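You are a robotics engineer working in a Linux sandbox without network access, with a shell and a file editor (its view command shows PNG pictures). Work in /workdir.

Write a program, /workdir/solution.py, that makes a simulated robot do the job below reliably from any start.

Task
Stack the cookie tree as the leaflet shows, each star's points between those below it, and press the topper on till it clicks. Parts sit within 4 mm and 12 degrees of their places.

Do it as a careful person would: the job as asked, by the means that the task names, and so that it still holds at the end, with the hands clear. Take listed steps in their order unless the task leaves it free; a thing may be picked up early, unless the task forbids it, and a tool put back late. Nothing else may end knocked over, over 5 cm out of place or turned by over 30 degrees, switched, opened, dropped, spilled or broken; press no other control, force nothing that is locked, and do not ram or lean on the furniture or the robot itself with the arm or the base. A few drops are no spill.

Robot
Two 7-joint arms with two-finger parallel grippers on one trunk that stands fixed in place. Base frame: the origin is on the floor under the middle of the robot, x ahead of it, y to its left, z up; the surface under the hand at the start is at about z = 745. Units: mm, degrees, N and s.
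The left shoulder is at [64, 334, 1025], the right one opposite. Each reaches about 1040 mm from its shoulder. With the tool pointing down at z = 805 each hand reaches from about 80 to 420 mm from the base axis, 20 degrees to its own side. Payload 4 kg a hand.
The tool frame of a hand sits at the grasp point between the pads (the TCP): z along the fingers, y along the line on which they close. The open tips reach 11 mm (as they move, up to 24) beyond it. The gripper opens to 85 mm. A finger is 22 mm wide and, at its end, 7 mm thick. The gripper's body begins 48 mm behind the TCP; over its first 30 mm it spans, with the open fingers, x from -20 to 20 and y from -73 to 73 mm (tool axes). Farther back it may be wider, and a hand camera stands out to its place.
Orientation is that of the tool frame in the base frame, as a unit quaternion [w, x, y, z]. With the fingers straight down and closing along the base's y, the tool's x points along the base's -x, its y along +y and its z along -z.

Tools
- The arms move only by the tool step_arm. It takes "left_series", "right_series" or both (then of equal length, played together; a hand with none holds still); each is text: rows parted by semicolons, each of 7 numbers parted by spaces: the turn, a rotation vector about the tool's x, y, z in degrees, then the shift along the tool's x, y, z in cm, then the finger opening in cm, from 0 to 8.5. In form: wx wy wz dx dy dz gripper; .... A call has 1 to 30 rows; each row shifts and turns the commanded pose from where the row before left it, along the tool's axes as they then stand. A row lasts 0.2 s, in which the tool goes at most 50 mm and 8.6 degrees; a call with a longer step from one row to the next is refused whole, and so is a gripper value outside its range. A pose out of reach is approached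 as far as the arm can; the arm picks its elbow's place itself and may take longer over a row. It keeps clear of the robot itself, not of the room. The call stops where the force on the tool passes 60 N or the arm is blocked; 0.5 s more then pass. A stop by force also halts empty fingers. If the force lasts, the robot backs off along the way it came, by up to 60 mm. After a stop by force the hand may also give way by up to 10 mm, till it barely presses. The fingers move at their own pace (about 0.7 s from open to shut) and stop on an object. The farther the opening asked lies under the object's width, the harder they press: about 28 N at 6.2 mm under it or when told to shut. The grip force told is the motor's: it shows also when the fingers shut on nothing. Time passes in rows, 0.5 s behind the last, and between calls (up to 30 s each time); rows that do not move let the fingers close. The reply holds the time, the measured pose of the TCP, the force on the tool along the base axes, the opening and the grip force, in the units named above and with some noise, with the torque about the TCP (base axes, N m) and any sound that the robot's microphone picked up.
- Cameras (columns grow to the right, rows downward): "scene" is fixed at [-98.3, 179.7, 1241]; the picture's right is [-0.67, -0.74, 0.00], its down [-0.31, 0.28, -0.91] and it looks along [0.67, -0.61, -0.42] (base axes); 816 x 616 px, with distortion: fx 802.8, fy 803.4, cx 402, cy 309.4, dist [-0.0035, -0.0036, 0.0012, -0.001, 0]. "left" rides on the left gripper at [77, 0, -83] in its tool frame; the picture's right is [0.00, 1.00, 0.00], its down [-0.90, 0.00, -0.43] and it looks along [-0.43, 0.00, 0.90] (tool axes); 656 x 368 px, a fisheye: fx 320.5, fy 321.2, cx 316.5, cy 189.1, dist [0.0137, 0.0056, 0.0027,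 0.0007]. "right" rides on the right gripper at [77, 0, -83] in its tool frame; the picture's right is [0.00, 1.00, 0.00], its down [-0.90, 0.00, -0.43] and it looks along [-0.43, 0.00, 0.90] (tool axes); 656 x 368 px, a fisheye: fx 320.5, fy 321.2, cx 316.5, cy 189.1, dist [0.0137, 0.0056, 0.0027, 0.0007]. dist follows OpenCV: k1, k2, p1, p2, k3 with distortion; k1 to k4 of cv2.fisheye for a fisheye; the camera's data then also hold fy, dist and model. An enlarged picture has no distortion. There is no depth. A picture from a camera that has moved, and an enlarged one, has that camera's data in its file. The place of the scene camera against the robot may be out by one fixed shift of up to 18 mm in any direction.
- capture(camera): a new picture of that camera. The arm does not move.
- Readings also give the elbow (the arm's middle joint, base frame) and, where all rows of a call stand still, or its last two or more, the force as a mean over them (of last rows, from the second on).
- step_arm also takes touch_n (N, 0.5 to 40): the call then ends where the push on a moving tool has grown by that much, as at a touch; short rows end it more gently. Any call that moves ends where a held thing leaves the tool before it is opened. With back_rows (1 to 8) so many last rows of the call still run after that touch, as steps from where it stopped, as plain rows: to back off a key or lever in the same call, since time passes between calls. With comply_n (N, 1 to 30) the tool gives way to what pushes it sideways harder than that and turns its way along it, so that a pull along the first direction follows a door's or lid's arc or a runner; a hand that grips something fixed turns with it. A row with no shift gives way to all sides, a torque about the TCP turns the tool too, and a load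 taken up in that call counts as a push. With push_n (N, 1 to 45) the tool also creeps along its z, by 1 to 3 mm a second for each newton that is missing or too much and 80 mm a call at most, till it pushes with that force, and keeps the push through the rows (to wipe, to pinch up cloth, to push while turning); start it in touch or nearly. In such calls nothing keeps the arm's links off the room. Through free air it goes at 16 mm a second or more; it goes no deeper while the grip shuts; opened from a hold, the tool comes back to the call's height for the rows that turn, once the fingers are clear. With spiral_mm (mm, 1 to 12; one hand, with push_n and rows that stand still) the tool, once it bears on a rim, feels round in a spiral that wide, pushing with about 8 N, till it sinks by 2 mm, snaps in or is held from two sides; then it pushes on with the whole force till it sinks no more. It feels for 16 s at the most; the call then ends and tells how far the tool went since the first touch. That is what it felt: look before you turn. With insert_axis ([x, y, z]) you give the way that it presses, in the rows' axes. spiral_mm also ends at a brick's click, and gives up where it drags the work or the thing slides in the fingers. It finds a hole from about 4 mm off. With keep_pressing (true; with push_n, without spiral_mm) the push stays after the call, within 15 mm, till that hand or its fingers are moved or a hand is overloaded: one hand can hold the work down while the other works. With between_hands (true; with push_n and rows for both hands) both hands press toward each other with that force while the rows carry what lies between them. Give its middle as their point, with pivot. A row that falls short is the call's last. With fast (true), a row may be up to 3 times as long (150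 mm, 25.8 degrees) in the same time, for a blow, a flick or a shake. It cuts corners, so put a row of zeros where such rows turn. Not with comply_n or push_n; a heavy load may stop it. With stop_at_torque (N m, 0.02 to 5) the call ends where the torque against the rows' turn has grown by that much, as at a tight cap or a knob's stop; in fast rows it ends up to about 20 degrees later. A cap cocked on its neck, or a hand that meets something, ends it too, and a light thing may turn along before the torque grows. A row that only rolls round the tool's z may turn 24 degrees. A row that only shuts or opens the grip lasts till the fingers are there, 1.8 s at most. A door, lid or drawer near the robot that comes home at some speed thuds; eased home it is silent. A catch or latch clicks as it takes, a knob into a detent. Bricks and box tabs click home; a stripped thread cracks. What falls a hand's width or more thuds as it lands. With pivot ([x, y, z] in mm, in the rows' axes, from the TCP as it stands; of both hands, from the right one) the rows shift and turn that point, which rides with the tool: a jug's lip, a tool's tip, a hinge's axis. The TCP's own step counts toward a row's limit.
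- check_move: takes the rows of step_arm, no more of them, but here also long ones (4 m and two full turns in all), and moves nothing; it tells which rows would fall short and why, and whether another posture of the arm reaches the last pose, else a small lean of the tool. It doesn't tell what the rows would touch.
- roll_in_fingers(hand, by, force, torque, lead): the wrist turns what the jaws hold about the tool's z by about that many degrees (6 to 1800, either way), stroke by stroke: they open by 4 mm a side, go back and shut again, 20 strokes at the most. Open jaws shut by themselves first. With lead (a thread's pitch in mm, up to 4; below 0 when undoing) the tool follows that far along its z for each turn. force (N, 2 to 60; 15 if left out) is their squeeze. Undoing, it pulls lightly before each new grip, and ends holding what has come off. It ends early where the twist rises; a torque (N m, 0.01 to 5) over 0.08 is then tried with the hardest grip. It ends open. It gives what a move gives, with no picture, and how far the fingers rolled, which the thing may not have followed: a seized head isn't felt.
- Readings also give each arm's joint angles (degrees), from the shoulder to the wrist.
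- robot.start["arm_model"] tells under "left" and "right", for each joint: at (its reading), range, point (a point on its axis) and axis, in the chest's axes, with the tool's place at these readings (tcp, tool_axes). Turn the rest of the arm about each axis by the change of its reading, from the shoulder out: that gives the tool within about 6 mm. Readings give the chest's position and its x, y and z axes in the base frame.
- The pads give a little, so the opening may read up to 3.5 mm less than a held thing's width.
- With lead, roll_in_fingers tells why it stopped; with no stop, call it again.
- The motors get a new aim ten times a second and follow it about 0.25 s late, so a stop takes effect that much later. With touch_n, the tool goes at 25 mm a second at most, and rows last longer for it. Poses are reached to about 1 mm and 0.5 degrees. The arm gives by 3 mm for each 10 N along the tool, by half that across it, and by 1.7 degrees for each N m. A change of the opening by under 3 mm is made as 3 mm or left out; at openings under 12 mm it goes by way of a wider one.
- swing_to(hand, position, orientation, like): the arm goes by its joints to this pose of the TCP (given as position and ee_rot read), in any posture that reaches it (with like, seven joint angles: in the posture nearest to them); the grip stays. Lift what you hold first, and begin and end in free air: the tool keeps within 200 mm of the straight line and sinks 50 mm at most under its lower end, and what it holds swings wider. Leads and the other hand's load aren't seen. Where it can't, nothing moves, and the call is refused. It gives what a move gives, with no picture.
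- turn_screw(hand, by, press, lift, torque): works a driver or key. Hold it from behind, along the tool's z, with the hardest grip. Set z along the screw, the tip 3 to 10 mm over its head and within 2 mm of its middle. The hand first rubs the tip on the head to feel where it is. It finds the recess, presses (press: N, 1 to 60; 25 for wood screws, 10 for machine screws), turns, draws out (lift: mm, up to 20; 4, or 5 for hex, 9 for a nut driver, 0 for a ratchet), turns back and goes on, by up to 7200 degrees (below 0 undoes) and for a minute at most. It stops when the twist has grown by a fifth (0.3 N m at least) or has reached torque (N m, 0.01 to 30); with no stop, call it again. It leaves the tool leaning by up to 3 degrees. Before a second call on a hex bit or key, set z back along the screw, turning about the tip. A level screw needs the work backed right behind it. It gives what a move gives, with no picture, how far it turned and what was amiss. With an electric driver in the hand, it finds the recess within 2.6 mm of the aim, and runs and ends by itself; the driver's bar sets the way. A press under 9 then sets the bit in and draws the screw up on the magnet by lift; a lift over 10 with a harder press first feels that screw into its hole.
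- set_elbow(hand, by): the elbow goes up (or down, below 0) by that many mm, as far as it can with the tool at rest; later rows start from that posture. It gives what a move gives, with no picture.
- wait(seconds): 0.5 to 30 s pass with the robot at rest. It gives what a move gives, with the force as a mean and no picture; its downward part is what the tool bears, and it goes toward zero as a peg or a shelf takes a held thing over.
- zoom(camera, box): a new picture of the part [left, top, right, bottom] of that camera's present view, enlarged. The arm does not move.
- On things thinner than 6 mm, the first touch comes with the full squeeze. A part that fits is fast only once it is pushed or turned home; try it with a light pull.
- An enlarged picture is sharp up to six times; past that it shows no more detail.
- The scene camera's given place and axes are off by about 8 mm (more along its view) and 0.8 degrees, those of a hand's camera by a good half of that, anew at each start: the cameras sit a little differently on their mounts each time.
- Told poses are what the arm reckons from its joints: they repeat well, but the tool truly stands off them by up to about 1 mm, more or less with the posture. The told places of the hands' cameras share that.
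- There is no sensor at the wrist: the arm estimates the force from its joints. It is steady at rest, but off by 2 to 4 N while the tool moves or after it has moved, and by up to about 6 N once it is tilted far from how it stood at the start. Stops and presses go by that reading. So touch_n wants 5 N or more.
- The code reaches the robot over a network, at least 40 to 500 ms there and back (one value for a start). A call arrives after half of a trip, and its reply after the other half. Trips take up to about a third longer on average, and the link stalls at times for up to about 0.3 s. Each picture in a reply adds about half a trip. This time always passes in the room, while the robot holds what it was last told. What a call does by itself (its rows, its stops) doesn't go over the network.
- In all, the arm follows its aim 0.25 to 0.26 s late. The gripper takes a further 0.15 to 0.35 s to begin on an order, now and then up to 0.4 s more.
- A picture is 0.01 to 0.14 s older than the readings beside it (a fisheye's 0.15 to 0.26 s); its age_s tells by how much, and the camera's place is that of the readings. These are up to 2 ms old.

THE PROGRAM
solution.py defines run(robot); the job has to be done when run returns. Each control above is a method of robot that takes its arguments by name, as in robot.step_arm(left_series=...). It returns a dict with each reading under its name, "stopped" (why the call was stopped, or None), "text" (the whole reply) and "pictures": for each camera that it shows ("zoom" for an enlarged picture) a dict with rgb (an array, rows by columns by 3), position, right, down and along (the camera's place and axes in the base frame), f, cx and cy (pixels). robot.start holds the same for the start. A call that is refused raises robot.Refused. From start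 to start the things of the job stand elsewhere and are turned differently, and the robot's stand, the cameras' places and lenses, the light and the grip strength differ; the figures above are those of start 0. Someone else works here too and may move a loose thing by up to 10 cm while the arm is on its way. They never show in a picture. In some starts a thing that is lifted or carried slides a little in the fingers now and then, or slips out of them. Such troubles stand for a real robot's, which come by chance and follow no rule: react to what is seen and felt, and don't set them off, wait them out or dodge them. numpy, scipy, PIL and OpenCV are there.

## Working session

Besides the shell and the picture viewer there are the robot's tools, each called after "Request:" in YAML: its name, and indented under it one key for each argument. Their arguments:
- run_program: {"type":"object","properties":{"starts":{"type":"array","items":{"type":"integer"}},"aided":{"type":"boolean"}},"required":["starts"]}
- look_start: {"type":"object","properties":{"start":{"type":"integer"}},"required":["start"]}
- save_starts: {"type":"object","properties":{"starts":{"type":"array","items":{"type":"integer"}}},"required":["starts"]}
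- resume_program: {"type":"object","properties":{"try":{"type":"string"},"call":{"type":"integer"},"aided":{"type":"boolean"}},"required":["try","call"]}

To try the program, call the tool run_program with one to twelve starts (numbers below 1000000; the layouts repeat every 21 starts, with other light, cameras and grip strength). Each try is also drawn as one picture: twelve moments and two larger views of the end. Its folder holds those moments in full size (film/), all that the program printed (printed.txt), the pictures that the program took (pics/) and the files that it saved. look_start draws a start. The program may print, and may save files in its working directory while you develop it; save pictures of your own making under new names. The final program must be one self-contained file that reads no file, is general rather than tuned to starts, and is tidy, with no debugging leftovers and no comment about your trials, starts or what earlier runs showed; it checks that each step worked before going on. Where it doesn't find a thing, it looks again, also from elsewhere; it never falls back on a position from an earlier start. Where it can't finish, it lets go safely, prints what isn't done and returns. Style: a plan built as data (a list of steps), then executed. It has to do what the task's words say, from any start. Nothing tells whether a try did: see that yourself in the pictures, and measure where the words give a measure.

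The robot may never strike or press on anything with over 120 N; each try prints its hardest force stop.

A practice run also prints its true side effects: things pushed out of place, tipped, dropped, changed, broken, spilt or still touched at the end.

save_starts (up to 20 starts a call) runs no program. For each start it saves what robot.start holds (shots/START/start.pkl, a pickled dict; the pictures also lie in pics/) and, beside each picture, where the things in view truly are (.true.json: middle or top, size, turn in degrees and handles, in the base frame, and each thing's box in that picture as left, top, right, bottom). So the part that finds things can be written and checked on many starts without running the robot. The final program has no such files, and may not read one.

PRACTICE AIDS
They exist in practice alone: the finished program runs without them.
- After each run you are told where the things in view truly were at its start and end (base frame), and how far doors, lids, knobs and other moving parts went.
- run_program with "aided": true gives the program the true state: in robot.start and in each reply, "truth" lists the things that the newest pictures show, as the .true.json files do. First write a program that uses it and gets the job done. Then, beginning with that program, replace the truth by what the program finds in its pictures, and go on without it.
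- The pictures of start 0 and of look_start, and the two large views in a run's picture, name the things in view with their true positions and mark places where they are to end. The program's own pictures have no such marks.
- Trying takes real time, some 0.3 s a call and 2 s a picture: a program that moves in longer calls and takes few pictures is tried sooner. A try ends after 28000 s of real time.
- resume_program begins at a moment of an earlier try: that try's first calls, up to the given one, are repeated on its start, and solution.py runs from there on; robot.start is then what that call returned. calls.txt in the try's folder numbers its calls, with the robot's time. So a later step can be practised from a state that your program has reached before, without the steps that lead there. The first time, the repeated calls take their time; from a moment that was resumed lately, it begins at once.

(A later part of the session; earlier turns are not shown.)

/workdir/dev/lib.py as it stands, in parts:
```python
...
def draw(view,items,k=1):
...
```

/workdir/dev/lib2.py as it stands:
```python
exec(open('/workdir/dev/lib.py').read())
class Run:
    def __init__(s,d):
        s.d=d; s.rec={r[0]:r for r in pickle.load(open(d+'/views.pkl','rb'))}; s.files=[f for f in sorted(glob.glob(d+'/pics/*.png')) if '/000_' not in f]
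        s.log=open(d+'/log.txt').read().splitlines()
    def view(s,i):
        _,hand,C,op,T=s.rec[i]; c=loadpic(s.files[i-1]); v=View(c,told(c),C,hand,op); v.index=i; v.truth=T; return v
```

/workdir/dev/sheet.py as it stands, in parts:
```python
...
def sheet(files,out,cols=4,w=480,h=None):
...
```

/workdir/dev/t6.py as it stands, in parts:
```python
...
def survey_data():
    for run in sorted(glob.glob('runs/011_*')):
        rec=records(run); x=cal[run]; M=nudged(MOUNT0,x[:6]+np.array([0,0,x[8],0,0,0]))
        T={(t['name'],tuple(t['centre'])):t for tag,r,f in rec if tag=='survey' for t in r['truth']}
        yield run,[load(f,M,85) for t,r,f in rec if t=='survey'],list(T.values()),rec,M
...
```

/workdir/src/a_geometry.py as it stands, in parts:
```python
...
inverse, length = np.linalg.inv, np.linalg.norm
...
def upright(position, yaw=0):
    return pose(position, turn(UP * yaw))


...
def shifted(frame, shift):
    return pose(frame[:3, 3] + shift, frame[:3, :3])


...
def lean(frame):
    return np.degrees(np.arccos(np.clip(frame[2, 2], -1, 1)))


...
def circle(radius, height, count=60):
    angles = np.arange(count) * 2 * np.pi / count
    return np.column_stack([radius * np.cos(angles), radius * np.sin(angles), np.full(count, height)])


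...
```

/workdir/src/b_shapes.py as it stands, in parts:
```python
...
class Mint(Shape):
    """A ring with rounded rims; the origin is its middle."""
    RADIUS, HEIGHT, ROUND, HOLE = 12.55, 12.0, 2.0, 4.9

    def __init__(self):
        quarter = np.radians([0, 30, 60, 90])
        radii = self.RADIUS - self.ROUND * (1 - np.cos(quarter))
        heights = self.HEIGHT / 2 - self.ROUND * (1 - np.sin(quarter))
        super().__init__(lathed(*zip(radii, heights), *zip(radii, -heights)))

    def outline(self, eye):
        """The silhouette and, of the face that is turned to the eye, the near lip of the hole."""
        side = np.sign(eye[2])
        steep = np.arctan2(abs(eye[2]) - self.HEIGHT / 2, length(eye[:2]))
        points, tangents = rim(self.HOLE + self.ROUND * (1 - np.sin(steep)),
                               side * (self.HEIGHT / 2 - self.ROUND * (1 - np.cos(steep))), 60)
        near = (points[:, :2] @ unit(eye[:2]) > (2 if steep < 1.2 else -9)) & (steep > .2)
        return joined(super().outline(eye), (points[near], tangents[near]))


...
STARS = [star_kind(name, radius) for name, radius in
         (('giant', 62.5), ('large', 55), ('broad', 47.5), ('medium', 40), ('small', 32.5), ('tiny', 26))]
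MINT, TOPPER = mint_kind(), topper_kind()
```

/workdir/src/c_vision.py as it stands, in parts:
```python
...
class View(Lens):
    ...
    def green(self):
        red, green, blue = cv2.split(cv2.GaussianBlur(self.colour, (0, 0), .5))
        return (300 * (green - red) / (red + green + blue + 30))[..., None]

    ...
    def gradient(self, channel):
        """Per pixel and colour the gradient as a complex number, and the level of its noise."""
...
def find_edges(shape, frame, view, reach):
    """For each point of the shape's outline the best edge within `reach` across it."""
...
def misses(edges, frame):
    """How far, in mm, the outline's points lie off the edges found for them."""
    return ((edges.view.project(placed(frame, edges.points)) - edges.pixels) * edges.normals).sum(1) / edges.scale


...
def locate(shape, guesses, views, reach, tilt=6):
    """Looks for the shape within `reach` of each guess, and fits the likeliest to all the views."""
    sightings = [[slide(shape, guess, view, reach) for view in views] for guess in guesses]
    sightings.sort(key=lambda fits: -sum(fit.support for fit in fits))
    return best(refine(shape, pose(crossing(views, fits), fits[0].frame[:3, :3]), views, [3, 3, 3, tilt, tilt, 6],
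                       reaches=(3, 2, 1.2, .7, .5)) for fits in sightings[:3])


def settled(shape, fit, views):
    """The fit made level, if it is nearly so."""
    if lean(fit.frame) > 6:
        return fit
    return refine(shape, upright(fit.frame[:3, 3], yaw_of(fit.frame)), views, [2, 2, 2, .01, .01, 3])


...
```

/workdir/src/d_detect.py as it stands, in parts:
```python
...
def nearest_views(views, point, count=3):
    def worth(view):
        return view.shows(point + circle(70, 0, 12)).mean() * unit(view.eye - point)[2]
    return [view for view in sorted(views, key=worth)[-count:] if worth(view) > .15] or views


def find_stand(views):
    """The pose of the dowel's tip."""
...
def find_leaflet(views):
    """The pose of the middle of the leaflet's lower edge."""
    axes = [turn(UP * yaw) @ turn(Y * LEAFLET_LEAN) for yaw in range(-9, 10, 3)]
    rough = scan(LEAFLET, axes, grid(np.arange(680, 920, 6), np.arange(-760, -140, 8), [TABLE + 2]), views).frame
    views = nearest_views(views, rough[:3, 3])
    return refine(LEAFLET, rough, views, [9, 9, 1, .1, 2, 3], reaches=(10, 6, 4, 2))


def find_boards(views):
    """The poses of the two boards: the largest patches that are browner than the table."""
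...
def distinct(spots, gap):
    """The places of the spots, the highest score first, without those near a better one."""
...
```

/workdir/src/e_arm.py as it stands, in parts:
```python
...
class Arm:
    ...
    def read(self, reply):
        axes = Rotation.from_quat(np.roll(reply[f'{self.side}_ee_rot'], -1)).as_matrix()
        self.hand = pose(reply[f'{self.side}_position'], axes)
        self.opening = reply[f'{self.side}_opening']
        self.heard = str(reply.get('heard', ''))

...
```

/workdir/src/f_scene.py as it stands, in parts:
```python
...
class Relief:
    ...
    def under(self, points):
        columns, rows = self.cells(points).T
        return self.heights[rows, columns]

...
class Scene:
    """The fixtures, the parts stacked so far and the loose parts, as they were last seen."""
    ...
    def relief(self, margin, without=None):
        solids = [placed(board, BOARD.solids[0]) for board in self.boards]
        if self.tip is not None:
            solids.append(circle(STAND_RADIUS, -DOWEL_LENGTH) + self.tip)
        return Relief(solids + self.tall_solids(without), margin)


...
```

```bash
cd /workdir && cat dev/t6.py; cat dev/t9.py | head -40; ls runs/011_start12 runs/011_start12/pics | head -60; cat runs/011_start12/solution.py | tail -40
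```

```text
exec(open('/workdir/dev/lib.py').read())
cal=pickle.load(open('dev/cal.pkl','rb'))
def survey_data():
    for run in sorted(glob.glob('runs/011_*')):
        rec=records(run); x=cal[run]; M=nudged(MOUNT0,x[:6]+np.array([0,0,x[8],0,0,0]))
        T={(t['name'],tuple(t['centre'])):t for tag,r,f in rec if tag=='survey' for t in r['truth']}
        yield run,[load(f,M,85) for t,r,f in rec if t=='survey'],list(T.values()),rec,M
if __name__=='__main__':
  for run,views,T,rec,M in survey_data():
    get=lambda n:[t for t in T if n in t['name']]
    t0=time.time(); s=find_stand(views); t1=time.time(); l=find_leaflet(views); t2=time.time(); bs=find_boards(views); t3=time.time()
    lt=get('leaflet')[0]
    print(run[9:],'stand',s.support.round(2),s.frame[:3,3]-get('marble')[0]['centre'],'leaf',l.support.round(2),l.frame[:3,3]-lt['centre'],lean(l.frame).round(1),(bearing(l.frame[:3,1])+180-lt['yaw']%360).round(1),np.diff([t0,t1,t2,t3]).round(1))
    for b in bs:
        t=min(get('board'),key=lambda t:length(t['centre']-b.frame[:3,3])); print('    board',b.support.round(2),b.frame[:3,3]-t['centre'],wrap(bearing(b.frame[:3,0])-t['yaw'],180).round(1),end='')
    print()
    mints=np.array([t['centre'] for t in get('ring')]); sc=[[] for m in mints]; false=[]
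    for v in views:
        for s_,p in ring_spots(v,753):
            d=length(mints[:,:2]-p[:2],axis=1)
            if d.min()<16: sc[d.argmin()].append(int(s_*100))
            else: false.append((int(s_*100),*p[:2].astype(int).tolist()))
    print('    mints',[sorted(s)[::-1][:3] for s in sc],'false',len(false),sorted(false)[::-1][:4],round(time.time()-t3,1))
__name__='x'
exec(open('/workdir/dev/t6.py').read())
for run,views,T,rec,M in survey_data():
    get=lambda n:[t for t in T if n in t['name']]
    raw=[load(f) for t,r,f in rec if t=='survey']
    t0=time.time(); st=find_stars(raw,STARS[:1]); s=find_stand(raw)
    g=st[0].frame; cv=[load(f) for t,r,f in rec if t=='calib'][:6]
    C=calibrate(STARS[0].shape,upright([*g[:2,3],761],yaw_of(g)),cv); C5=calibrate(STARS[0].shape,upright([*g[:2,3],761],yaw_of(g)),[load(v.file) for v in cv[:5]])
    tcp=lambda m:placed(m,placed(inverse(M),[0,0,20.]))-[0,0,20]
    print(run[9:],'raw',g[:3,3]-get('giant')[0]['centre'],s.frame[:3,3]-get('marble')[0]['centre'],s.support.round(2),'cal',tcp(MOUNT0@C),turn_vector((MOUNT0@C)[:3,:3]@M[:3,:3].T),tcp(MOUNT0@C5),turn_vector((MOUNT0@C5)[:3,:3]@M[:3,:3].T),round(time.time()-t0,1))
    views=[load(v.file,correction=C) for v in raw]; t0=time.time()
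    for p in find_stars(views,STARS):
        t=get(p.kind.name)[0]; print('   ',p.frame[:3,3]+UP*5-t['centre'],wrap(yaw_of(p.frame)-t['yaw'],60).round(1),lean(p.frame).round(1),end='')
    print(round(time.time()-t0,1))
    print('    topper',[p-get('gold')[0]['centre'] for p in distinct([s for v in views for s in topper_spots(v)],40)])
runs/011_start12:
calls.txt
film
film.png
log.txt
pics
printed.txt
rec.pkl
solution.py

runs/011_start12/pics:
000_left.json
000_left.png
000_right.json
000_right.png
000_scene.json
000_scene.png
006_right.json
006_right.png
007_zoom.json
007_zoom.png
010_right.json
010_right.png
011_zoom.json
011_zoom.png
012_zoom.json
012_zoom.png
014_right.json
014_right.png
015_zoom.json
015_zoom.png
018_right.json
018_right.png
019_zoom.json
019_zoom.png
020_zoom.json
020_zoom.png
022_right.json
022_right.png
025_right.json
025_right.png
026_zoom.json
026_zoom.png
027_zoom.json
027_zoom.png
030_zoom.json
030_zoom.png
034_zoom.json
034_zoom.png
037_zoom.json
037_zoom.png
041_zoom.json
041_zoom.png
043_zoom.json
043_zoom.png
046_zoom.json
046_zoom.png
048_zoom.json
048_zoom.png
050_zoom.json
    R.go([R.p[0],R.p[1],max(R.p[2],1020)],quiet=True)
    T={}; done=set()
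    for p,az,tilt in (([370,-790,1020],0,0),([580,-760,1040],0,18),([610,-450,1040],10,15),([590,-110,1040],35,15),([380,-120,1020],50,0),([370,-450,1020],5,0)):
        R.go(p,tool_R(az,tilt),quiet=True)
        r=keep('survey',robot.capture(camera='right')); v=View(r['pictures']['right'])
        for t in r['truth']:
            key=(t['name'],tuple(t['centre'])); T[key]=t; u=v.proj(np.array(t['centre']))
            if t['name'][:4] in('ring','gold') and key not in done and 130<u[0]<510 and 20<u[1]<240:
                done.add(key); keep(('far',t),zoom_at(robot,R,np.array(t['centre']),30))
    T=list(T.values()); get=lambda n:[t for t in T if t['name'].startswith(n)]
    keep('fingers',robot.zoom(camera='right',box=[120,225,250,355])); keep('fingers',robot.zoom(camera='right',box=[385,225,515,355]))
    for w in (40,85,40):
        R.fingers(w); robot.wait(seconds=.5)
        keep('fingers',robot.zoom(camera='right',box=[210,190,425,340] if w==40 else [120,200,515,368]))
    R.grip=8.5
    c=np.array(get('giant')[0]['centre'],float); rad=np.degrees(np.arctan2(c[1]+334,c[0]-64))
    R.go([c[0],c[1],1000],tool_R(rad+40,0),quiet=True)
    for daz,tilt,off in ((40,0,(0,0,130)),(40,0,(10,55,70)),(40,0,(10,-55,70)),(40,0,(50,0,70)),(130,0,(20,0,80)),(220,0,(20,0,80)),(40,20,(-40,0,70))):
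        Rt=tool_R(rad+daz,tilt); f=tool_R(rad+daz,90)[:,2]
        R.go(c+f*off[0]+Rt[:,1]*off[1]+up*off[2],Rt,quiet=True)
        keep('calib',zoom_at(robot,R,c+up*6,72))
    sq=[8,10,12,15,20,70]; k0=int(abs(robot.start['right_position'][0]*10))%6
    for k,(n,Rr) in enumerate(zip(['giant','large','broad','medium','small','tiny'],[62.5,55,47.5,40,32.5,26])):
        t=get(n)[0]; c=np.array(t['centre'],float); c[2]=761
        rad=np.degrees(np.arctan2(c[1]+334,c[0]-64)); az=rad+10+(t['yaw']+30-rad-10)%60
        if n in('large','medium','tiny'): az=rad+20+(t['yaw']+30-rad-20)%60
        Rt=tool_R(az,20); f=tool_R(az,90)[:,2]; width=Rr+2.6
        tcp=c-f*(Rr*.866+5)+up*1.5-Rt@[11,0,ext(width)]
        if n=='tiny' or n=='large':
            g=np.array(get('gold')[0]['centre']); d=(g-c)[:2]
            if -190<d@f[:2]<0 and abs(d@Rt[:2,1])<85: print(n,'skip'); continue
        R.grip=min(85,width+16)/10
        R.go([R.p[0],R.p[1],980],quiet=True); R.go([tcp[0],tcp[1],980],Rt,quiet=True)
        R.go(tcp+up*10,Rt,quiet=True); R.go(tcp,Rt,touch_n=6,quiet=True)
        s=sq[(k+k0)%6]; print(k,n,'squeeze',s,end=' '); R.fingers(max(0,width-s))
        R.go(tcp+up*15,Rt,quiet=True); r=robot.wait(seconds=3); print('    held',r['right_opening'],r['right_grip_force'],r.get('heard'))
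        keep(('held',n),zoom_at(robot,R,c+up*26,Rr+10))
        R.go(tcp+up*.5,Rt,touch_n=6,quiet=True); R.grip=min(85,width+16)/10
        R.take(robot.step_arm(right_series=f'0 0 0 0 0 0 {R.grip}'))
    R.go([R.p[0],R.p[1],980],quiet=True)
```

```bash
cd /workdir && grep -v '   \. ' runs/014_start9/log.txt | grep -v locate | cut -c1-200 | sed -n 2,62p
```

```text
[   4.0 c1] ===== calibrate the camera (real 5)
[  20.6 c13] stand 0.55 [ 568.9 -484.4  919.1] y-0.0 l0.0
[  20.6 c13] leaflet 0.66 [ 781.5 -488.8  746.9] y0.4 l29.4
[  20.6 c13] boards [(0.52, '[ 630.2 -724.   749.8] y89.9 l0.0'), (0.48, '[ 534.2 -200.4  750.1] y-252.2 l0.0')]
[  51.6 c28] calibration (array([-2.3, -3.8, -4. ]), array([ 0.1,  0.1, -0.2]))
[  51.6 c28] ===== find the parts (real 102)
[  74.6 c41] stand 0.41 [ 560.4 -489.1  919.2] y0.0 l0.0
[  74.6 c41] leaflet 0.76 [ 776.3 -490.1  747.3] y0.7 l29.2
[  74.6 c41] boards [(0.45, '[ 618.7 -725.5  749.9] y-269.5 l0.0'), (0.63, '[ 530.9 -208.3  749.7] y-252.1 l0.0')]
[  82.1 c45] inspect [ 474.9 -218.2  772. ] ('giant star', '[ 477.1 -217.1  761.4] y47.9 l0.0') | giant sta [478.0, -217.0, 766.0] y-72.0 t0
[  91.5 c49] inspect [ 569.2 -731.2  772. ] ('large star', '[ 571.6 -729.3  760.3] y43.1 l0.0') | large sta [572.0, -730.0, 766.0] y-77.0 t0
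[  99.5 c53] inspect [ 608.1 -235.6  772. ] ('broad star', '[ 610.  -232.2  761.4] y13.9 l0.0') | broad sta [611.0, -232.0, 766.0] y-46.0 t0
[ 106.8 c57] inspect [ 691.8 -675.3  772. ] ('medium star', '[ 694.1 -675.5  761.1] y8.6 l0.0') | medium st [694.0, -675.0, 766.0] y-51.0 t0
[ 115.7 c62] inspect [ 568.  -126.4  772. ] ('small star', '[ 568.4 -124.3  760.1] y39.9 l0.0') | small sta [569.0, -125.0, 766.0] y-20.0 t0
[ 123.9 c66] inspect [ 684.7 -790.9  772. ] ('tiny star', '[ 685.2 -790.   761.7] y35.2 l0.0') | tiny star [687.0, -790.0, 766.0] y-25.0 t0
[ 131.3 c71] inspect [ 528.4 -838.7  780. ] ('topper', '[ 531.6 -839.7  754.7] y-269.6 l0.0') | gold suga [532.0, -840.0, 781.0] y-90.0 t0
[ 140.0 c75] inspect [ 719.8 -585.5  753. ] ('mint', '[ 717.1 -583.1  756.8] y-266.5 l38.9') | ring mint [718.0, -583.0, 757.0] y-22.0 t38
[ 148.1 c80] inspect [ 387.7 -567.2  753. ] ('mint', '[ 389.5 -565.4  750.8] y-145.1 l53.5') | ring mint [390.0, -566.0, 751.0] y1.0 t0
[ 156.3 c84] inspect [ 554.1 -938.1  753. ] ('mint', '[ 557.4 -935.8  749.4] y-0.0 l0.0') | ring mint [555.0, -936.0, 751.0] y-84.0 t0
[ 165.4 c89] inspect [ 416.3 -493.1  753. ] ('mint', '[ 417.6 -494.1  752. ] y1.2 l0.0') | ring mint [418.0, -494.0, 751.0] y-171.0 t0
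[ 172.3 c93] inspect [ 700.3 -455.6  753. ] ('mint', '[ 700.3 -453.1  751.9] y0.5 l0.0') | ring mint [701.0, -453.0, 751.0] y-160.0 t0
[ 181.0 c98] inspect [ 518.2 -192.6  753. ] None None
[ 188.0 c102] inspect [455.7 -79.6 753. ] ('mint', '[455.3 -79.6 758.1] y-242.6 l46.6') | ring mint [456.0, -80.0, 758.0] y-95.0 t46
[ 188.0 c102] ===== stack part 1, the giant star (real 377)
[ 188.0 c102] grasps giant star 5 ('[ 477.1 -217.1  761.4] y47.9 l0.0', 'hand', '[ 465.6 -270.6  783. ] y77.9 l160.0', 'cost', 0)
[ 198.8 c106] follow_up [47] 0.90 [ 477.3 -216.3  760.7] y47.9 l0.0 moved [ 0.2  0.8 -0.7] | giant sta [478.0, -217.0, 766.0] y-72.0 t0
[ 204.1 c109] follow_up [47, 48] 0.78 [ 477.1 -216.8  761.3] y48.0 l0.0 moved [-0.2 -0.5  0.6] | giant sta [478.0, -217.0, 766.0] y-72.0 t0
[ 208.2 c113] hold 49 0.77 change [-2.8 -0.3  2.6] [ 0.2 -0.7 -0.3] vs plan [-2.9  0.3  3.2] world [ 477.6 -213.1  779.1] y48.2 l0.8 | giant sta [478.0, -217.0, 786.0] y-72.0 t0
[ 214.9 c118] dowel [ 562.1 -484.2  919.4] hand [ 532.3 -540.1 1003.5] y60.7 l160.7 | marble co [563.0, -485.0, 832.0] y-89.0 t0
[ 216.5 c120] hold 52 0.76 change [ 0.2 -0.   0.4] [-0.1  0.4 -0.1] vs plan [-2.7  0.3  3.6] world [ 562.1 -483.8  939.6] y30.7 l0.3 | giant sta [561.0, -487.0, 947.0] y-89.0 t1
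[ 219.6 c123] hold 53 0.77 change [-4.  -0.2 -6.4] [-0.2 -8.6 -0.1] vs plan [-6.7  0.1 -2.8] world [ 563.6 -482.2  913.1] y31.1 l8.8 | giant sta [562.0, -487.0, 921.0] y-89.0 t8
[ 219.6 c123] TROUBLE the giant star caught on the dowel pic 53 last fit (0.77, '[ 563.6 -482.2  913.1] y31.1 l8.8')
[ 242.1 c138] stand 0.75 [ 561.6 -485.6  918.7] y-0.0 l0.0
[ 242.1 c138] leaflet 0.74 [ 776.3 -489.8  747.2] y0.7 l29.2
[ 242.1 c138] boards [(0.51, '[ 625.2 -725.2  749.8] y-269.6 l0.0'), (0.5, '[ 530.6 -208.6  749.8] y-252.7 l0.0')]
[ 253.0 c143] inspect [ 528.3 -834.2  780. ] None None
[ 264.4 c147] inspect [ 480.5 -217.6  753. ] None None
[ 264.4 c147] grasps giant star 0 []
[ 264.4 c147] TROUBLE no giant star was found that the hand can take pic 63 last fit (0.44, '[ 478.  -216.   755.8] y-90.2 l43.9')
[ 284.8 c161] stand 0.77 [ 562.  -485.6  919. ] y0.0 l0.0
[ 284.8 c161] leaflet 0.77 [ 776.5 -489.6  747.3] y0.7 l29.2
[ 284.8 c161] boards [(0.53, '[ 627.  -724.9  749.9] y-269.8 l0.0'), (0.55, '[ 530.8 -208.8  749.9] y-252.1 l0.0')]
[ 296.6 c166] inspect [ 529.9 -839.1  780. ] ('topper', '[ 531.5 -839.7  755.2] y-269.8 l0.0') | gold suga [532.0, -840.0, 781.0] y-90.0 t0
[ 307.8 c170] inspect [ 479.8 -219.4  753. ] None None
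[ 307.8 c170] grasps giant star 0 []
[ 307.8 c170] TROUBLE no giant star was found that the hand can take pic 73 last fit (0.53, '[ 477.4 -216.8  759.6] y70.0 l22.6')
```

View /workdir/runs/014_start9/film.png

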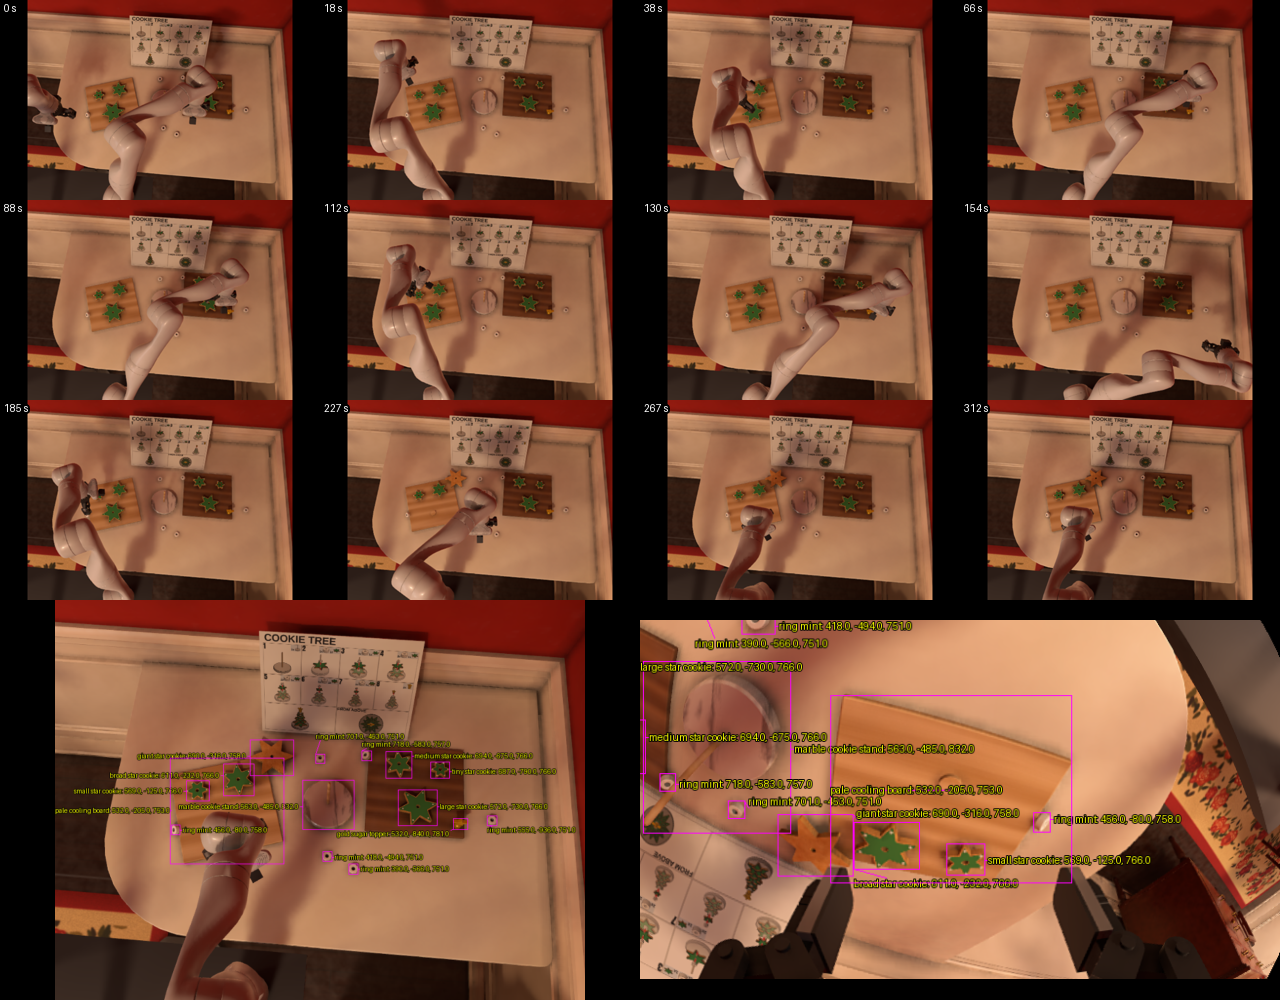

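```bash
cd /workdir && sed -i 's/RADIUS, HEIGHT, ROUND, HOLE = 12.55, 12.0, 2.0, 4.9/RADIUS, HEIGHT, ROUND, HOLE = 12.49, 12.0, 2.0, 4.9/' src/b_shapes.py && cat > dev/t20.py <<'E'
__name__='x'
exec(open('/workdir/dev/t6.py').read())
for run,views,T,rec,M in survey_data():
    get=lambda n:[t for t in T if n in t['name']]
    sc=Scene(); sc.tip=find_stand(views).frame[:3,3]; sc.leaflet=find_leaflet(views).frame; sc.boards=[b.frame for b in find_boards(views)]
    rel=sc.relief(1); print(run)
    for spots_in, kinds, gap in ((star_spots, STARS, 45), (topper_spots, [TOPPER], 35), (mint_spots, [MINT], 18)):
        t0=time.time(); out=''
        for point in distinct([s for v in views for s in spots_in(v)],gap)[:8]:
            ground=np.append(point[:2],rel.under(point[None])); near=nearest_views(views,point)
            fits=[locate(k.shape,[shifted(r,ground) for r in (k.rests if k is not MINT else k.rests[:1])],near,16) for k in kinds]
            o=np.argsort([-f.support for f in fits]); k,f=kinds[o[0]],fits[o[0]]
            t=min(T,key=lambda t:length(np.array(t['centre'][:2])-f.frame[:2,3]))
            out+=f" [{k.name[:3]} {len(near)} {f.support:.2f}"+(f"/{fits[o[1]].support:.2f}" if len(o)>1 else '')+f" {t['name'][:3]} e{length(f.frame[:2,3]-t['centre'][:2]):.0f} z{f.frame[2,3]:.0f} l{lean(f.frame):.0f}/{t['tilt']}]"
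        print(out,round(time.time()-t0,1))
E
python3 dev/t20.py
```

```text
runs/011_start12
 [gia 3 0.52/0.37 gia e4 z762 l3/0] [lar 3 0.53/0.42 lar e3 z760 l2/0] [bro 3 0.46/0.44 bro e2 z756 l2/0] [med 3 0.58/0.50 med e3 z760 l1/0] [sma 3 0.48/0.48 sma e4 z762 l1/0] [tin 3 0.59/0.53 tin e2 z758 l1/0] 6.3
 [top 3 0.43 gol e1 z751 l1/0] 0.3
 [min 2 0.55 rin e4 z749 l2/0] [min 3 0.51 rin e4 z751 l2/0] [min 3 0.20 pal e22 z770 l3/0] [min 3 0.48 rin e4 z752 l10/0] [min 3 0.47 rin e2 z756 l6/39] [min 3 0.45 rin e4 z749 l3/0] [min 3 0.44 rin e5 z750 l3/0] [min 3 0.05 coo e83 z880 l2/0] 2.6
runs/011_start15
 [gia 3 0.53/0.41 gia e0 z762 l0/0] [lar 3 0.56/0.49 lar e1 z763 l1/0] [bro 3 0.54/0.53 bro e1 z761 l1/0] [med 3 0.59/0.50 med e1 z762 l3/0] [tin 3 0.53/0.48 sma e2 z762 l6/0] [tin 3 0.52/0.52 tin e2 z760 l2/0] 6.6
 [top 3 0.54 gol e2 z758 l3/0] 0.3
 [min 3 0.62 rin e2 z760 l1/0] [min 3 0.40 rin e3 z755 l8/0] [min 3 0.53 rin e2 z753 l4/0] [min 3 0.24 pal e20 z777 l2/0] [min 3 0.14 coo e71 z880 l2/0] [min 3 0.48 rin e3 z754 l1/0] [min 3 0.57 rin e3 z754 l8/0] [min 3 0.36 gol e4 z760 l4/0] 2.7
runs/011_start18
 [gia 3 0.51/0.40 gia e2 z762 l2/0] [lar 3 0.55/0.47 lar e0 z759 l1/0] [bro 3 0.57/0.43 bro e1 z760 l2/0] [med 3 0.62/0.49 med e1 z758 l2/0] [sma 3 0.52/0.43 sma e2 z758 l0/0] [tin 3 0.67/0.57 tin e2 z758 l1/0] [lar 3 0.04/0.04 rin e57 z740 l3/0] 7.5
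 [top 3 0.67 gol e2 z754 l1/0] 0.3
 [min 3 0.64 rin e2 z752 l1/0] [min 3 0.66 rin e2 z751 l3/0] [min 2 0.77 rin e1 z751 l2/0] [min 3 0.60 rin e0 z750 l4/0] [min 3 0.62 rin e1 z750 l4/0] [min 3 0.34 pal e17 z780 l3/0] [min 3 0.38 rin e7 z749 l2/0] [min 3 0.29 bro e74 z749 l3/0] 3.0
runs/011_start19
 [gia 3 0.74/0.40 gia e2 z757 l0/0] [lar 3 0.54/0.43 lar e4 z758 l2/0] [bro 3 0.65/0.45 bro e4 z758 l1/0] [med 3 0.58/0.47 med e4 z757 l1/0] [sma 3 0.60/0.50 sma e5 z755 l2/0] [tin 3 0.64/0.52 tin e4 z759 l1/0] 6.3
 [top 3 0.54 gol e4 z756 l2/0] 0.3
 [min 3 0.59 rin e1 z749 l2/44] [min 2 0.67 rin e4 z746 l1/0] [min 2 0.70 rin e4 z745 l4/0] [min 3 0.80 rin e5 z760 l2/0] [min 3 0.72 rin e3 z744 l2/0] [min 3 0.67 rin e5 z748 l1/0] [min 3 0.31 pal e16 z767 l2/0] [min 3 0.27 bro e73 z750 l1/0] 2.8
runs/011_start2
 [gia 3 0.47/0.43 gia e5 z766 l1/0] [lar 3 0.46/0.32 lar e3 z764 l1/0] [bro 3 0.66/0.46 bro e4 z762 l1/0] [bro 3 0.52/0.38 med e2 z758 l6/0] [sma 3 0.46/0.36 sma e2 z763 l1/0] [tin 3 0.56/0.38 tin e5 z762 l2/0] 5.9
 [top 2 0.71 gol e4 z755 l1/0] 0.2
 [min 3 0.63 rin e4 z758 l4/0] [min 3 0.65 rin e2 z751 l3/0] [min 3 0.52 rin e3 z750 l5/0] [min 3 0.29 pal e20 z769 l2/0] [min 3 0.62 rin e2 z755 l11/0] [min 2 0.60 rin e0 z756 l4/0] [min 3 0.37 sma e20 z762 l4/0] [min 3 0.59 rin e3 z756 l6/0] 2.4
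runs/011_start26
 [gia 3 0.57/0.44 gia e0 z761 l0/0] [lar 3 0.61/0.47 lar e1 z762 l0/0] [bro 3 0.59/0.52 bro e0 z762 l1/0] [med 3 0.64/0.48 med e1 z761 l0/0] [tin 3 0.58/0.56 sma e1 z762 l4/0] [tin 3 0.63/0.50 tin e1 z761 l1/0] 6.0
 [top 3 0.55 gol e2 z756 l1/0] 0.3
 [min 3 0.55 rin e1 z762 l1/0] [min 2 0.67 rin e1 z752 l2/0] [min 2 0.66 rin e0 z752 l5/0] [min 3 0.43 rin e5 z744 l1/0] [min 3 0.65 rin e1 z750 l5/0] [min 3 0.24 gia e49 z769 l3/0] [min 3 0.42 sma e27 z750 l3/0] [min 3 0.27 mar e68 z766 l5/0] 2.8
runs/011_start3
 [gia 3 0.57/0.49 gia e2 z764 l1/0] [lar 3 0.52/0.45 lar e1 z762 l1/0] [bro 3 0.57/0.50 bro e1 z761 l1/0] [med 3 0.64/0.50 med e1 z763 l1/0] [sma 3 0.54/0.48 sma e2 z764 l1/0] [tin 3 0.63/0.55 tin e1 z761 l1/0] 6.3
 [top 3 0.71 gol e1 z755 l0/0] 0.3
 [min 3 0.51 rin e3 z741 l3/0] [min 2 0.66 rin e1 z753 l4/0] [min 3 0.67 rin e2 z753 l6/0] [min 3 0.76 rin e2 z754 l6/0] [min 2 0.62 rin e3 z755 l3/0] [min 3 0.46 rin e2 z761 l2/37] [min 3 0.24 pal e21 z769 l3/0] [min 3 0.09 coo e85 z891 l3/0] 3.0
runs/011_start35
 [gia 3 0.60/0.37 gia e3 z758 l1/0] [lar 2 0.62/0.49 lar e2 z761 l0/0] [bro 3 0.58/0.51 bro e1 z761 l1/0] [med 3 0.49/0.45 med e1 z760 l1/0] [sma 3 0.55/0.55 sma e1 z761 l1/0] [tin 3 0.63/0.52 tin e1 z761 l1/0] [tin 3 0.15/0.14 rin e170 z750 l1/0] 7.4
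 [top 2 0.80 gol e1 z754 l1/0] 0.2
 [min 3 0.59 rin e1 z761 l1/0] [min 3 0.67 rin e1 z761 l1/0] [min 2 0.66 rin e1 z750 l2/0] [min 2 0.51 rin e1 z746 l9/0] [min 3 0.72 rin e1 z749 l3/0] [min 3 0.49 rin e5 z756 l1/90] [min 3 0.27 pal e23 z756 l4/0] [min 3 0.35 med e40 z761 l5/0] 2.7
runs/011_start38
 [gia 3 0.65/0.44 gia e2 z761 l1/0] [lar 3 0.59/0.43 lar e2 z760 l1/0] [bro 3 0.64/0.44 bro e0 z760 l0/0] [med 3 0.62/0.55 med e1 z762 l1/0] [sma 3 0.55/0.38 sma e1 z760 l1/0] [tin 3 0.66/0.48 tin e2 z760 l1/0] [gia 3 0.05/0.01 gia e127 z754 l4/0] [sma 3 0.13/0.09 mar e93 z743 l5/0] 8.3
 [top 3 0.53 gol e2 z756 l0/0] 0.3
 [min 3 0.65 rin e0 z750 l3/0] [min 3 0.56 rin e1 z752 l6/0] [min 3 0.69 rin e2 z749 l5/0] [min 3 0.69 rin e1 z751 l5/0] [min 3 0.67 rin e2 z750 l2/0] [min 3 0.33 sma e18 z747 l3/0] [min 3 0.30 pal e29 z758 l0/0] [min 3 0.32 mar e50 z758 l2/0] 2.5
runs/011_start7
 [gia 3 0.66/0.43 gia e1 z761 l0/0] [lar 3 0.63/0.53 lar e2 z763 l0/0] [bro 3 0.67/0.54 bro e1 z761 l1/0] [med 3 0.69/0.49 med e1 z762 l0/0] [sma 3 0.61/0.48 sma e0 z761 l1/0] [tin 3 0.71/0.58 tin e1 z763 l1/0] 6.4
 [top 2 0.80 gol e1 z757 l0/0] 0.2
 [min 3 0.85 rin e2 z762 l1/0] [min 3 0.59 rin e1 z758 l10/31] [min 3 0.68 rin e2 z752 l5/0] [min 2 0.67 rin e2 z752 l4/0] [min 3 0.33 rin e5 z746 l2/0] [min 3 0.64 rin e1 z749 l2/0] [min 2 0.36 gol e5 z756 l1/0] [min 3 0.26 gia e395 z751 l2/0] 2.5
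```

```bash
cd /workdir && grep -v locate runs/014_start0/log.txt | cut -c1-200 | awk '/c26[3-9]|c27[0-9]|c28[0-9]|c29[0-9]/' | head -40;  grep -v locate runs/014_start0/log.txt | cut -c1-200 | awk '/c13[0-9]|c14[0-9]/' | head -22
```

```text
[ 444.1 c263] inspect [ 640.5 -456.3  772. ] None None
[ 448.4 c264]    . step_arm 14  [481.4, -788.4, 950.6] F [0.8, 0.3, -0.2] op 85.2 0.0 q [-34, 50, 36, 52, -27, 85, -118]  
[ 451.2 c266]    . step_arm 10  [500.0, -822.3, 950.8] F [0.7, 0.5, -0.8] op 85.2 0.0 q [-41, 56, 26, 36, -22, 91, -73]  
[ 451.2 c267] inspect [ 527.5 -786.4  780. ] ('topper', '[ 531.5 -790.1  754.3] y89.8 l0.0') | gold suga [532.0, -790.0, 781.0] y-90.0 t0
[ 451.2 c267] grasps broad star 2 ('[ 675.5 -309.5  755.3] y-102.4 l0.0', 'hand', '[ 662.5 -268.6  780. ] y-72.4 l160.0', 'cost', 0)
[ 461.4 c269]    . step_arm 30  [613.9, -359.3, 957.7] F [1.6, 0.9, 0.8] op 65.1 0.1 q [0, 43, -12, 63, 23, 84, 58]  
[ 463.2 c270]    . step_arm 6  [634.5, -277.0, 956.9] F [2.0, 0.0, 0.5] op 65.1 0.0 q [6, 41, -18, 69, 33, 76, 78]  
[ 468.0 c271]    . step_arm 6 {'touch_n': 8} [634.3, -278.0, 859.5] F [0.2, 0.1, 0.0] op 65.1 0.2 q [7, 47, -16, 77, 36, 63, 71]  
[ 468.0 c272] follow_up [110] 0.96 [ 675.2 -309.7  755.1] y-102.3 l0.0 moved [-0.3 -0.2 -0.3] | broad sta [676.0, -309.0, 760.0] y18.0 t0
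[ 469.5 c273]    . step_arm 3  [662.5, -269.4, 859.1] F [1.4, -0.9, 0.0] op 65.1 0.0 q [8, 50, -16, 69, 35, 67, 74]  
[ 473.3 c274]    . step_arm 9 {'touch_n': 6} [662.0, -268.3, 784.7] F [1.6, 0.2, 0.5] op 65.1 0.0 q [9, 56, -14, 72, 38, 58, 68]  
[ 473.3 c275] follow_up [110, 111] 0.77 [ 675.5 -310.1  754.6] y-102.3 l0.0 moved [ 0.2 -0.3 -0.4] | broad sta [676.0, -309.0, 760.0] y18.0 t0
[ 475.0 c276]    . step_arm 4 {'touch_n': 6} [663.4, -269.2, 781.0] F [1.0, 0.6, 3.2] op 65.7 0.6 q [9, 56, -14, 73, 38, 58, 69]  
[ 476.9 c277]    . step_arm 1  [665.1, -268.0, 784.0] F [3.0, 0.5, 6.3] op 48.7 16.6 q [9, 56, -14, 73, 38, 57, 68]  
[ 478.4 c278]    . step_arm 4  [663.2, -269.7, 799.4] F [1.6, -0.1, -1.8] op 48.7 16.8 q [8, 55, -14, 72, 37, 60, 70]  
[ 478.4 c278] TROUBLE the arm fell short pic 111 last fit (0.77, '[ 675.5 -310.1  754.6] y-102.3 l0.0')
[ 481.4 c279]    . step_arm 11  [663.1, -268.4, 1008.7] F [0.7, -0.5, -0.9] op 48.7 16.8 q [8, 43, -18, 55, 32, 86, 83]  
[ 482.8 c280]    . step_arm 1  [663.1, -268.3, 1009.1] F [0.8, -0.3, -0.8] op 85.2 0.0 q [8, 43, -18, 55, 32, 86, 83] thud 
[ 483.6 c281]    . step_arm 1  [663.1, -268.3, 1009.1] F [0.8, -0.4, -0.8] op 85.2 0.1 q [8, 43, -18, 55, 32, 86, 83]  
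[ 490.3 c282]    . step_arm 30  [463.0, -392.7, 1017.5] F [-0.3, -0.1, 0.7] op 85.2 0.1 q [3, 16, 20, 95, -11, 72, -80]  
[ 493.1 c283]    . step_arm 11  [391.4, -437.3, 1020.3] F [1.0, 0.6, -0.4] op 85.2 0.2 q [10, 8, 32, 104, -4, 69, -152]  
[ 496.4 c285]    . step_arm 12  [391.8, -777.7, 1020.3] F [1.1, 0.4, -0.3] op 85.2 0.0 q [-36, 38, 36, 62, -21, 86, -112]  
[ 499.1 c287]    . step_arm 9  [601.8, -747.0, 1040.6] F [0.4, -0.6, 0.2] op 85.2 0.1 q [-33, 46, 30, 44, -36, 84, -127]  
[ 502.3 c289]    . step_arm 11  [632.0, -437.7, 1039.9] F [1.3, 0.1, 1.0] op 85.2 0.0 q [4, 30, 31, 74, -24, 69, -142]  
[ 505.7 c291]    . step_arm 12  [612.0, -97.8, 1039.3] F [0.7, -0.1, 0.1] op 85.2 0.1 q [34, 31, 24, 70, -18, 68, -155]  
[ 508.4 c293]    . step_arm 9  [401.6, -107.8, 1020.4] F [1.4, 0.3, 0.1] op 85.2 0.1 q [49, 15, 20, 94, -6, 71, -157]  
[ 508.4 c294] stand 0.40 [ 618.1 -441.9  919. ] y0.0 l0.0
[ 508.4 c294] leaflet 0.77 [ 781.3 -456.3  747.3] y2.4 l29.0
[ 508.4 c294] boards [(0.56, '[ 626.4 -677.2  749.8] y89.9 l0.0'), (0.47, '[ 625.4 -197.1  750. ] y89.7 l0.0')]
[ 513.5 c295]    . step_arm 9  [595.7, -105.4, 950.8] F [0.8, 1.5, -0.5] op 85.2 0.0 q [30, 42, 16, 64, -11, 76, -124]  
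[ 516.4 c297]    . step_arm 10  [636.5, -99.0, 951.0] F [0.2, 0.3, 0.2] op 85.2 0.1 q [24, 47, 5, 52, -4, 81, -78]  
[ 516.4 c298] inspect [609.8 -57.7 772. ] ('broad star', '[611.8 -54.7 753.4] y13.2 l11.2') | broad sta [612.0, -53.0, 759.0] y-107.0 t11
[ 521.1 c299]    . step_arm 13  [645.1, -461.8, 951.0] F [0.2, -0.1, 0.0] op 85.2 0.0 q [-9, 44, 9, 58, -6, 78, -52]  
[ 246.9 c131]    . step_arm 19  [501.4, -17.9, 963.4] F [-0.3, 0.0, -1.5] op 40.9 0.0 q [12, 41, -7, 75, -34, 76, -65]  
[ 252.1 c132]    . step_arm 7 {'touch_n': 8} [502.0, -17.5, 856.1] F [0.9, 0.7, -0.2] op 40.9 0.0 q [11, 49, -7, 81, -35, 65, -56]  
[ 252.1 c133] follow_up [58] 0.91 [471.4 -23.8 750.6] y-240.7 l0.0 moved [-1.4  1.6 -2.8] | ring mint [472.0, -24.0, 751.0] y108.0 t0
[ 253.6 c134]    . step_arm 3  [475.3, -31.4, 852.7] F [-0.7, 1.2, -0.2] op 40.9 0.1 q [10, 46, -8, 88, -36, 61, -54]  
[ 257.4 c135]    . step_arm 9 {'touch_n': 6} [474.8, -31.2, 778.1] F [1.3, 0.0, -0.3] op 40.9 0.0 q [9, 54, -9, 90, -38, 54, -48]  
[ 257.4 c136] follow_up [58, 59] 0.80 [471.7 -24.2 751.1] y-240.8 l0.0 moved [ 0.2 -0.4  0.5] | ring mint [472.0, -24.0, 751.0] y108.0 t0
[ 259.0 c137]    . step_arm 3 {'touch_n': 6} [474.8, -31.4, 773.0] F [-0.4, 0.2, -0.3] op 40.9 0.1 q [9, 55, -9, 90, -38, 53, -48]  
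[ 261.0 c138]    . step_arm 1  [474.7, -31.4, 773.0] F [-0.2, 0.4, -0.2] op 24.8 27.4 q [9, 55, -9, 90, -38, 53, -48]  
[ 262.5 c139]    . step_arm 4  [475.1, -31.2, 793.3] F [1.1, 1.4, -1.0] op 24.8 27.5 q [10, 52, -8, 90, -38, 55, -49]  
[ 262.5 c140] hold 60 0.90 change [-0.5  1.1  1.2] [-0.1  0.   0.1] vs plan [0.4 0.2 1.8] world [470.4 -22.9 771.1] y-240.8 l0.0 | ring mint [471.0, -23.0, 771.0] y107.0 t0
[ 268.8 c142]    . step_arm 26  [596.9, -415.4, 1007.0] F [0.4, 1.0, -0.4] op 24.8 27.0 q [-15, 22, 16, 101, -53, 51, -86]  
[ 270.8 c144]    . step_arm 6  [629.5, -465.3, 1007.4] F [1.3, -0.9, -0.1] op 24.8 27.5 q [-19, 28, 17, 91, -53, 57, -86]  
[ 270.8 c145] dowel [ 620.3 -436.1  919.2] hand [ 613.2 -440.2 1006.7] y32.4 l141.9 | marble co [621.0, -436.0, 832.0] y2.0 t0
[ 272.4 c146]    . step_arm 3  [612.5, -441.1, 968.8] F [1.5, -1.3, -1.8] op 24.8 27.2 q [-19, 28, 14, 100, -57, 50, -80]  
[ 272.4 c147] hold 63 0.92 change [-0.2 -0.   0.4] [0. 0. 0.] vs plan [0.1 0.1 2.3] world [ 620.7 -436.   945.8] y32.5 l0.1 | ring mint [620.0, -437.0, 946.0] y20.0 t0
[ 274.1 c148]    . step_arm 4  [612.1, -441.5, 951.8] F [1.6, -0.7, -0.7] op 24.8 27.4 q [-19, 29, 14, 101, -59, 48, -77]  
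[ 275.7 c149]    . step_arm 5 {'touch_n': 6} [612.4, -441.3, 933.9] F [0.8, 0.5, -0.6] op 24.8 27.5 q [-20, 30, 13, 102, -62, 46, -74]  
```

```bash
cd /workdir && cat > dev/t21.py <<'E'
exec(open('/workdir/dev/lib2.py').read())
r=Run('runs/015_start0'); ims=[]
for n,(kind,p,yaw) in enumerate(((STARS[0], (571.3, -190.2, 761), 29.9), (STARS[2], (693.3, -245.5, 761), 55.9), (STARS[5], (687, -740, 761), -25))):
    V=[r.view(5*n+i) for i in range(1,6)]; F=locate(kind.shape,[upright(p,yaw)],V[:2],5); F=settled(kind.shape,F,V[:2]).frame
    for v in V[:2]:
        e=find_edges(kind.shape,F,v,.7); m=misses(e,F); hole=length(e.points[:,:2],axis=1)<6; near=e.points[:,2]<10.8
        print(kind.name,round(e.scale,1),v.gradient('green')[1],[(f'{e.weights[k].mean():.2f}',f'{np.median(m[k]):.2f}',f'{m[k].std():.2f}') for k in (near&~hole,~near&~hole,near&hole,~near&hole)])
    g=cv2.cvtColor((V[1].green[...,0]*2+128).clip(0,255).astype(np.uint8),cv2.COLOR_GRAY2BGR)
    for p,w,mm in zip(e.pixels,e.weights,m): cv2.circle(g,tuple(p.round().astype(int)),1,(0,int(255*w),255-int(255*w)) if abs(mm)<.25 else (255,0,0),-1)
    ims+=[g,draw(V[1],[])]
sheet(ims[:4],'pics/a.png',2,800,500)
E
python3 dev/t21.py
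```

```text
giant star 3.9 0.6 [('1.00', '-0.00', '0.13'), ('1.00', '-0.11', '0.11'), ('1.00', '0.10', '0.11'), ('1.00', '0.10', '0.08')]
giant star 4.1 0.6 [('0.99', '0.33', '0.18'), ('0.99', '-0.10', '0.07'), ('0.99', '0.15', '0.19'), ('1.00', '0.11', '0.06')]
broad star 5.0 0.6 [('0.99', '0.06', '0.07'), ('0.99', '-0.16', '0.05'), ('0.99', '0.13', '0.08'), ('1.00', '0.15', '0.11')]
broad star 5.3 0.6 [('0.99', '0.20', '0.11'), ('0.99', '-0.05', '0.07'), ('0.99', '0.22', '0.23'), ('1.00', '0.12', '0.04')]
tiny star 7.9 0.6 [('1.00', '0.10', '0.11'), ('1.00', '-0.07', '0.08'), ('1.00', '0.12', '0.10'), ('1.00', '0.12', '0.11')]
tiny star 8.6 0.6 [('0.99', '0.32', '0.16'), ('0.99', '-0.02', '0.12'), ('0.99', '0.31', '0.16'), ('1.00', '0.08', '0.04')]
```

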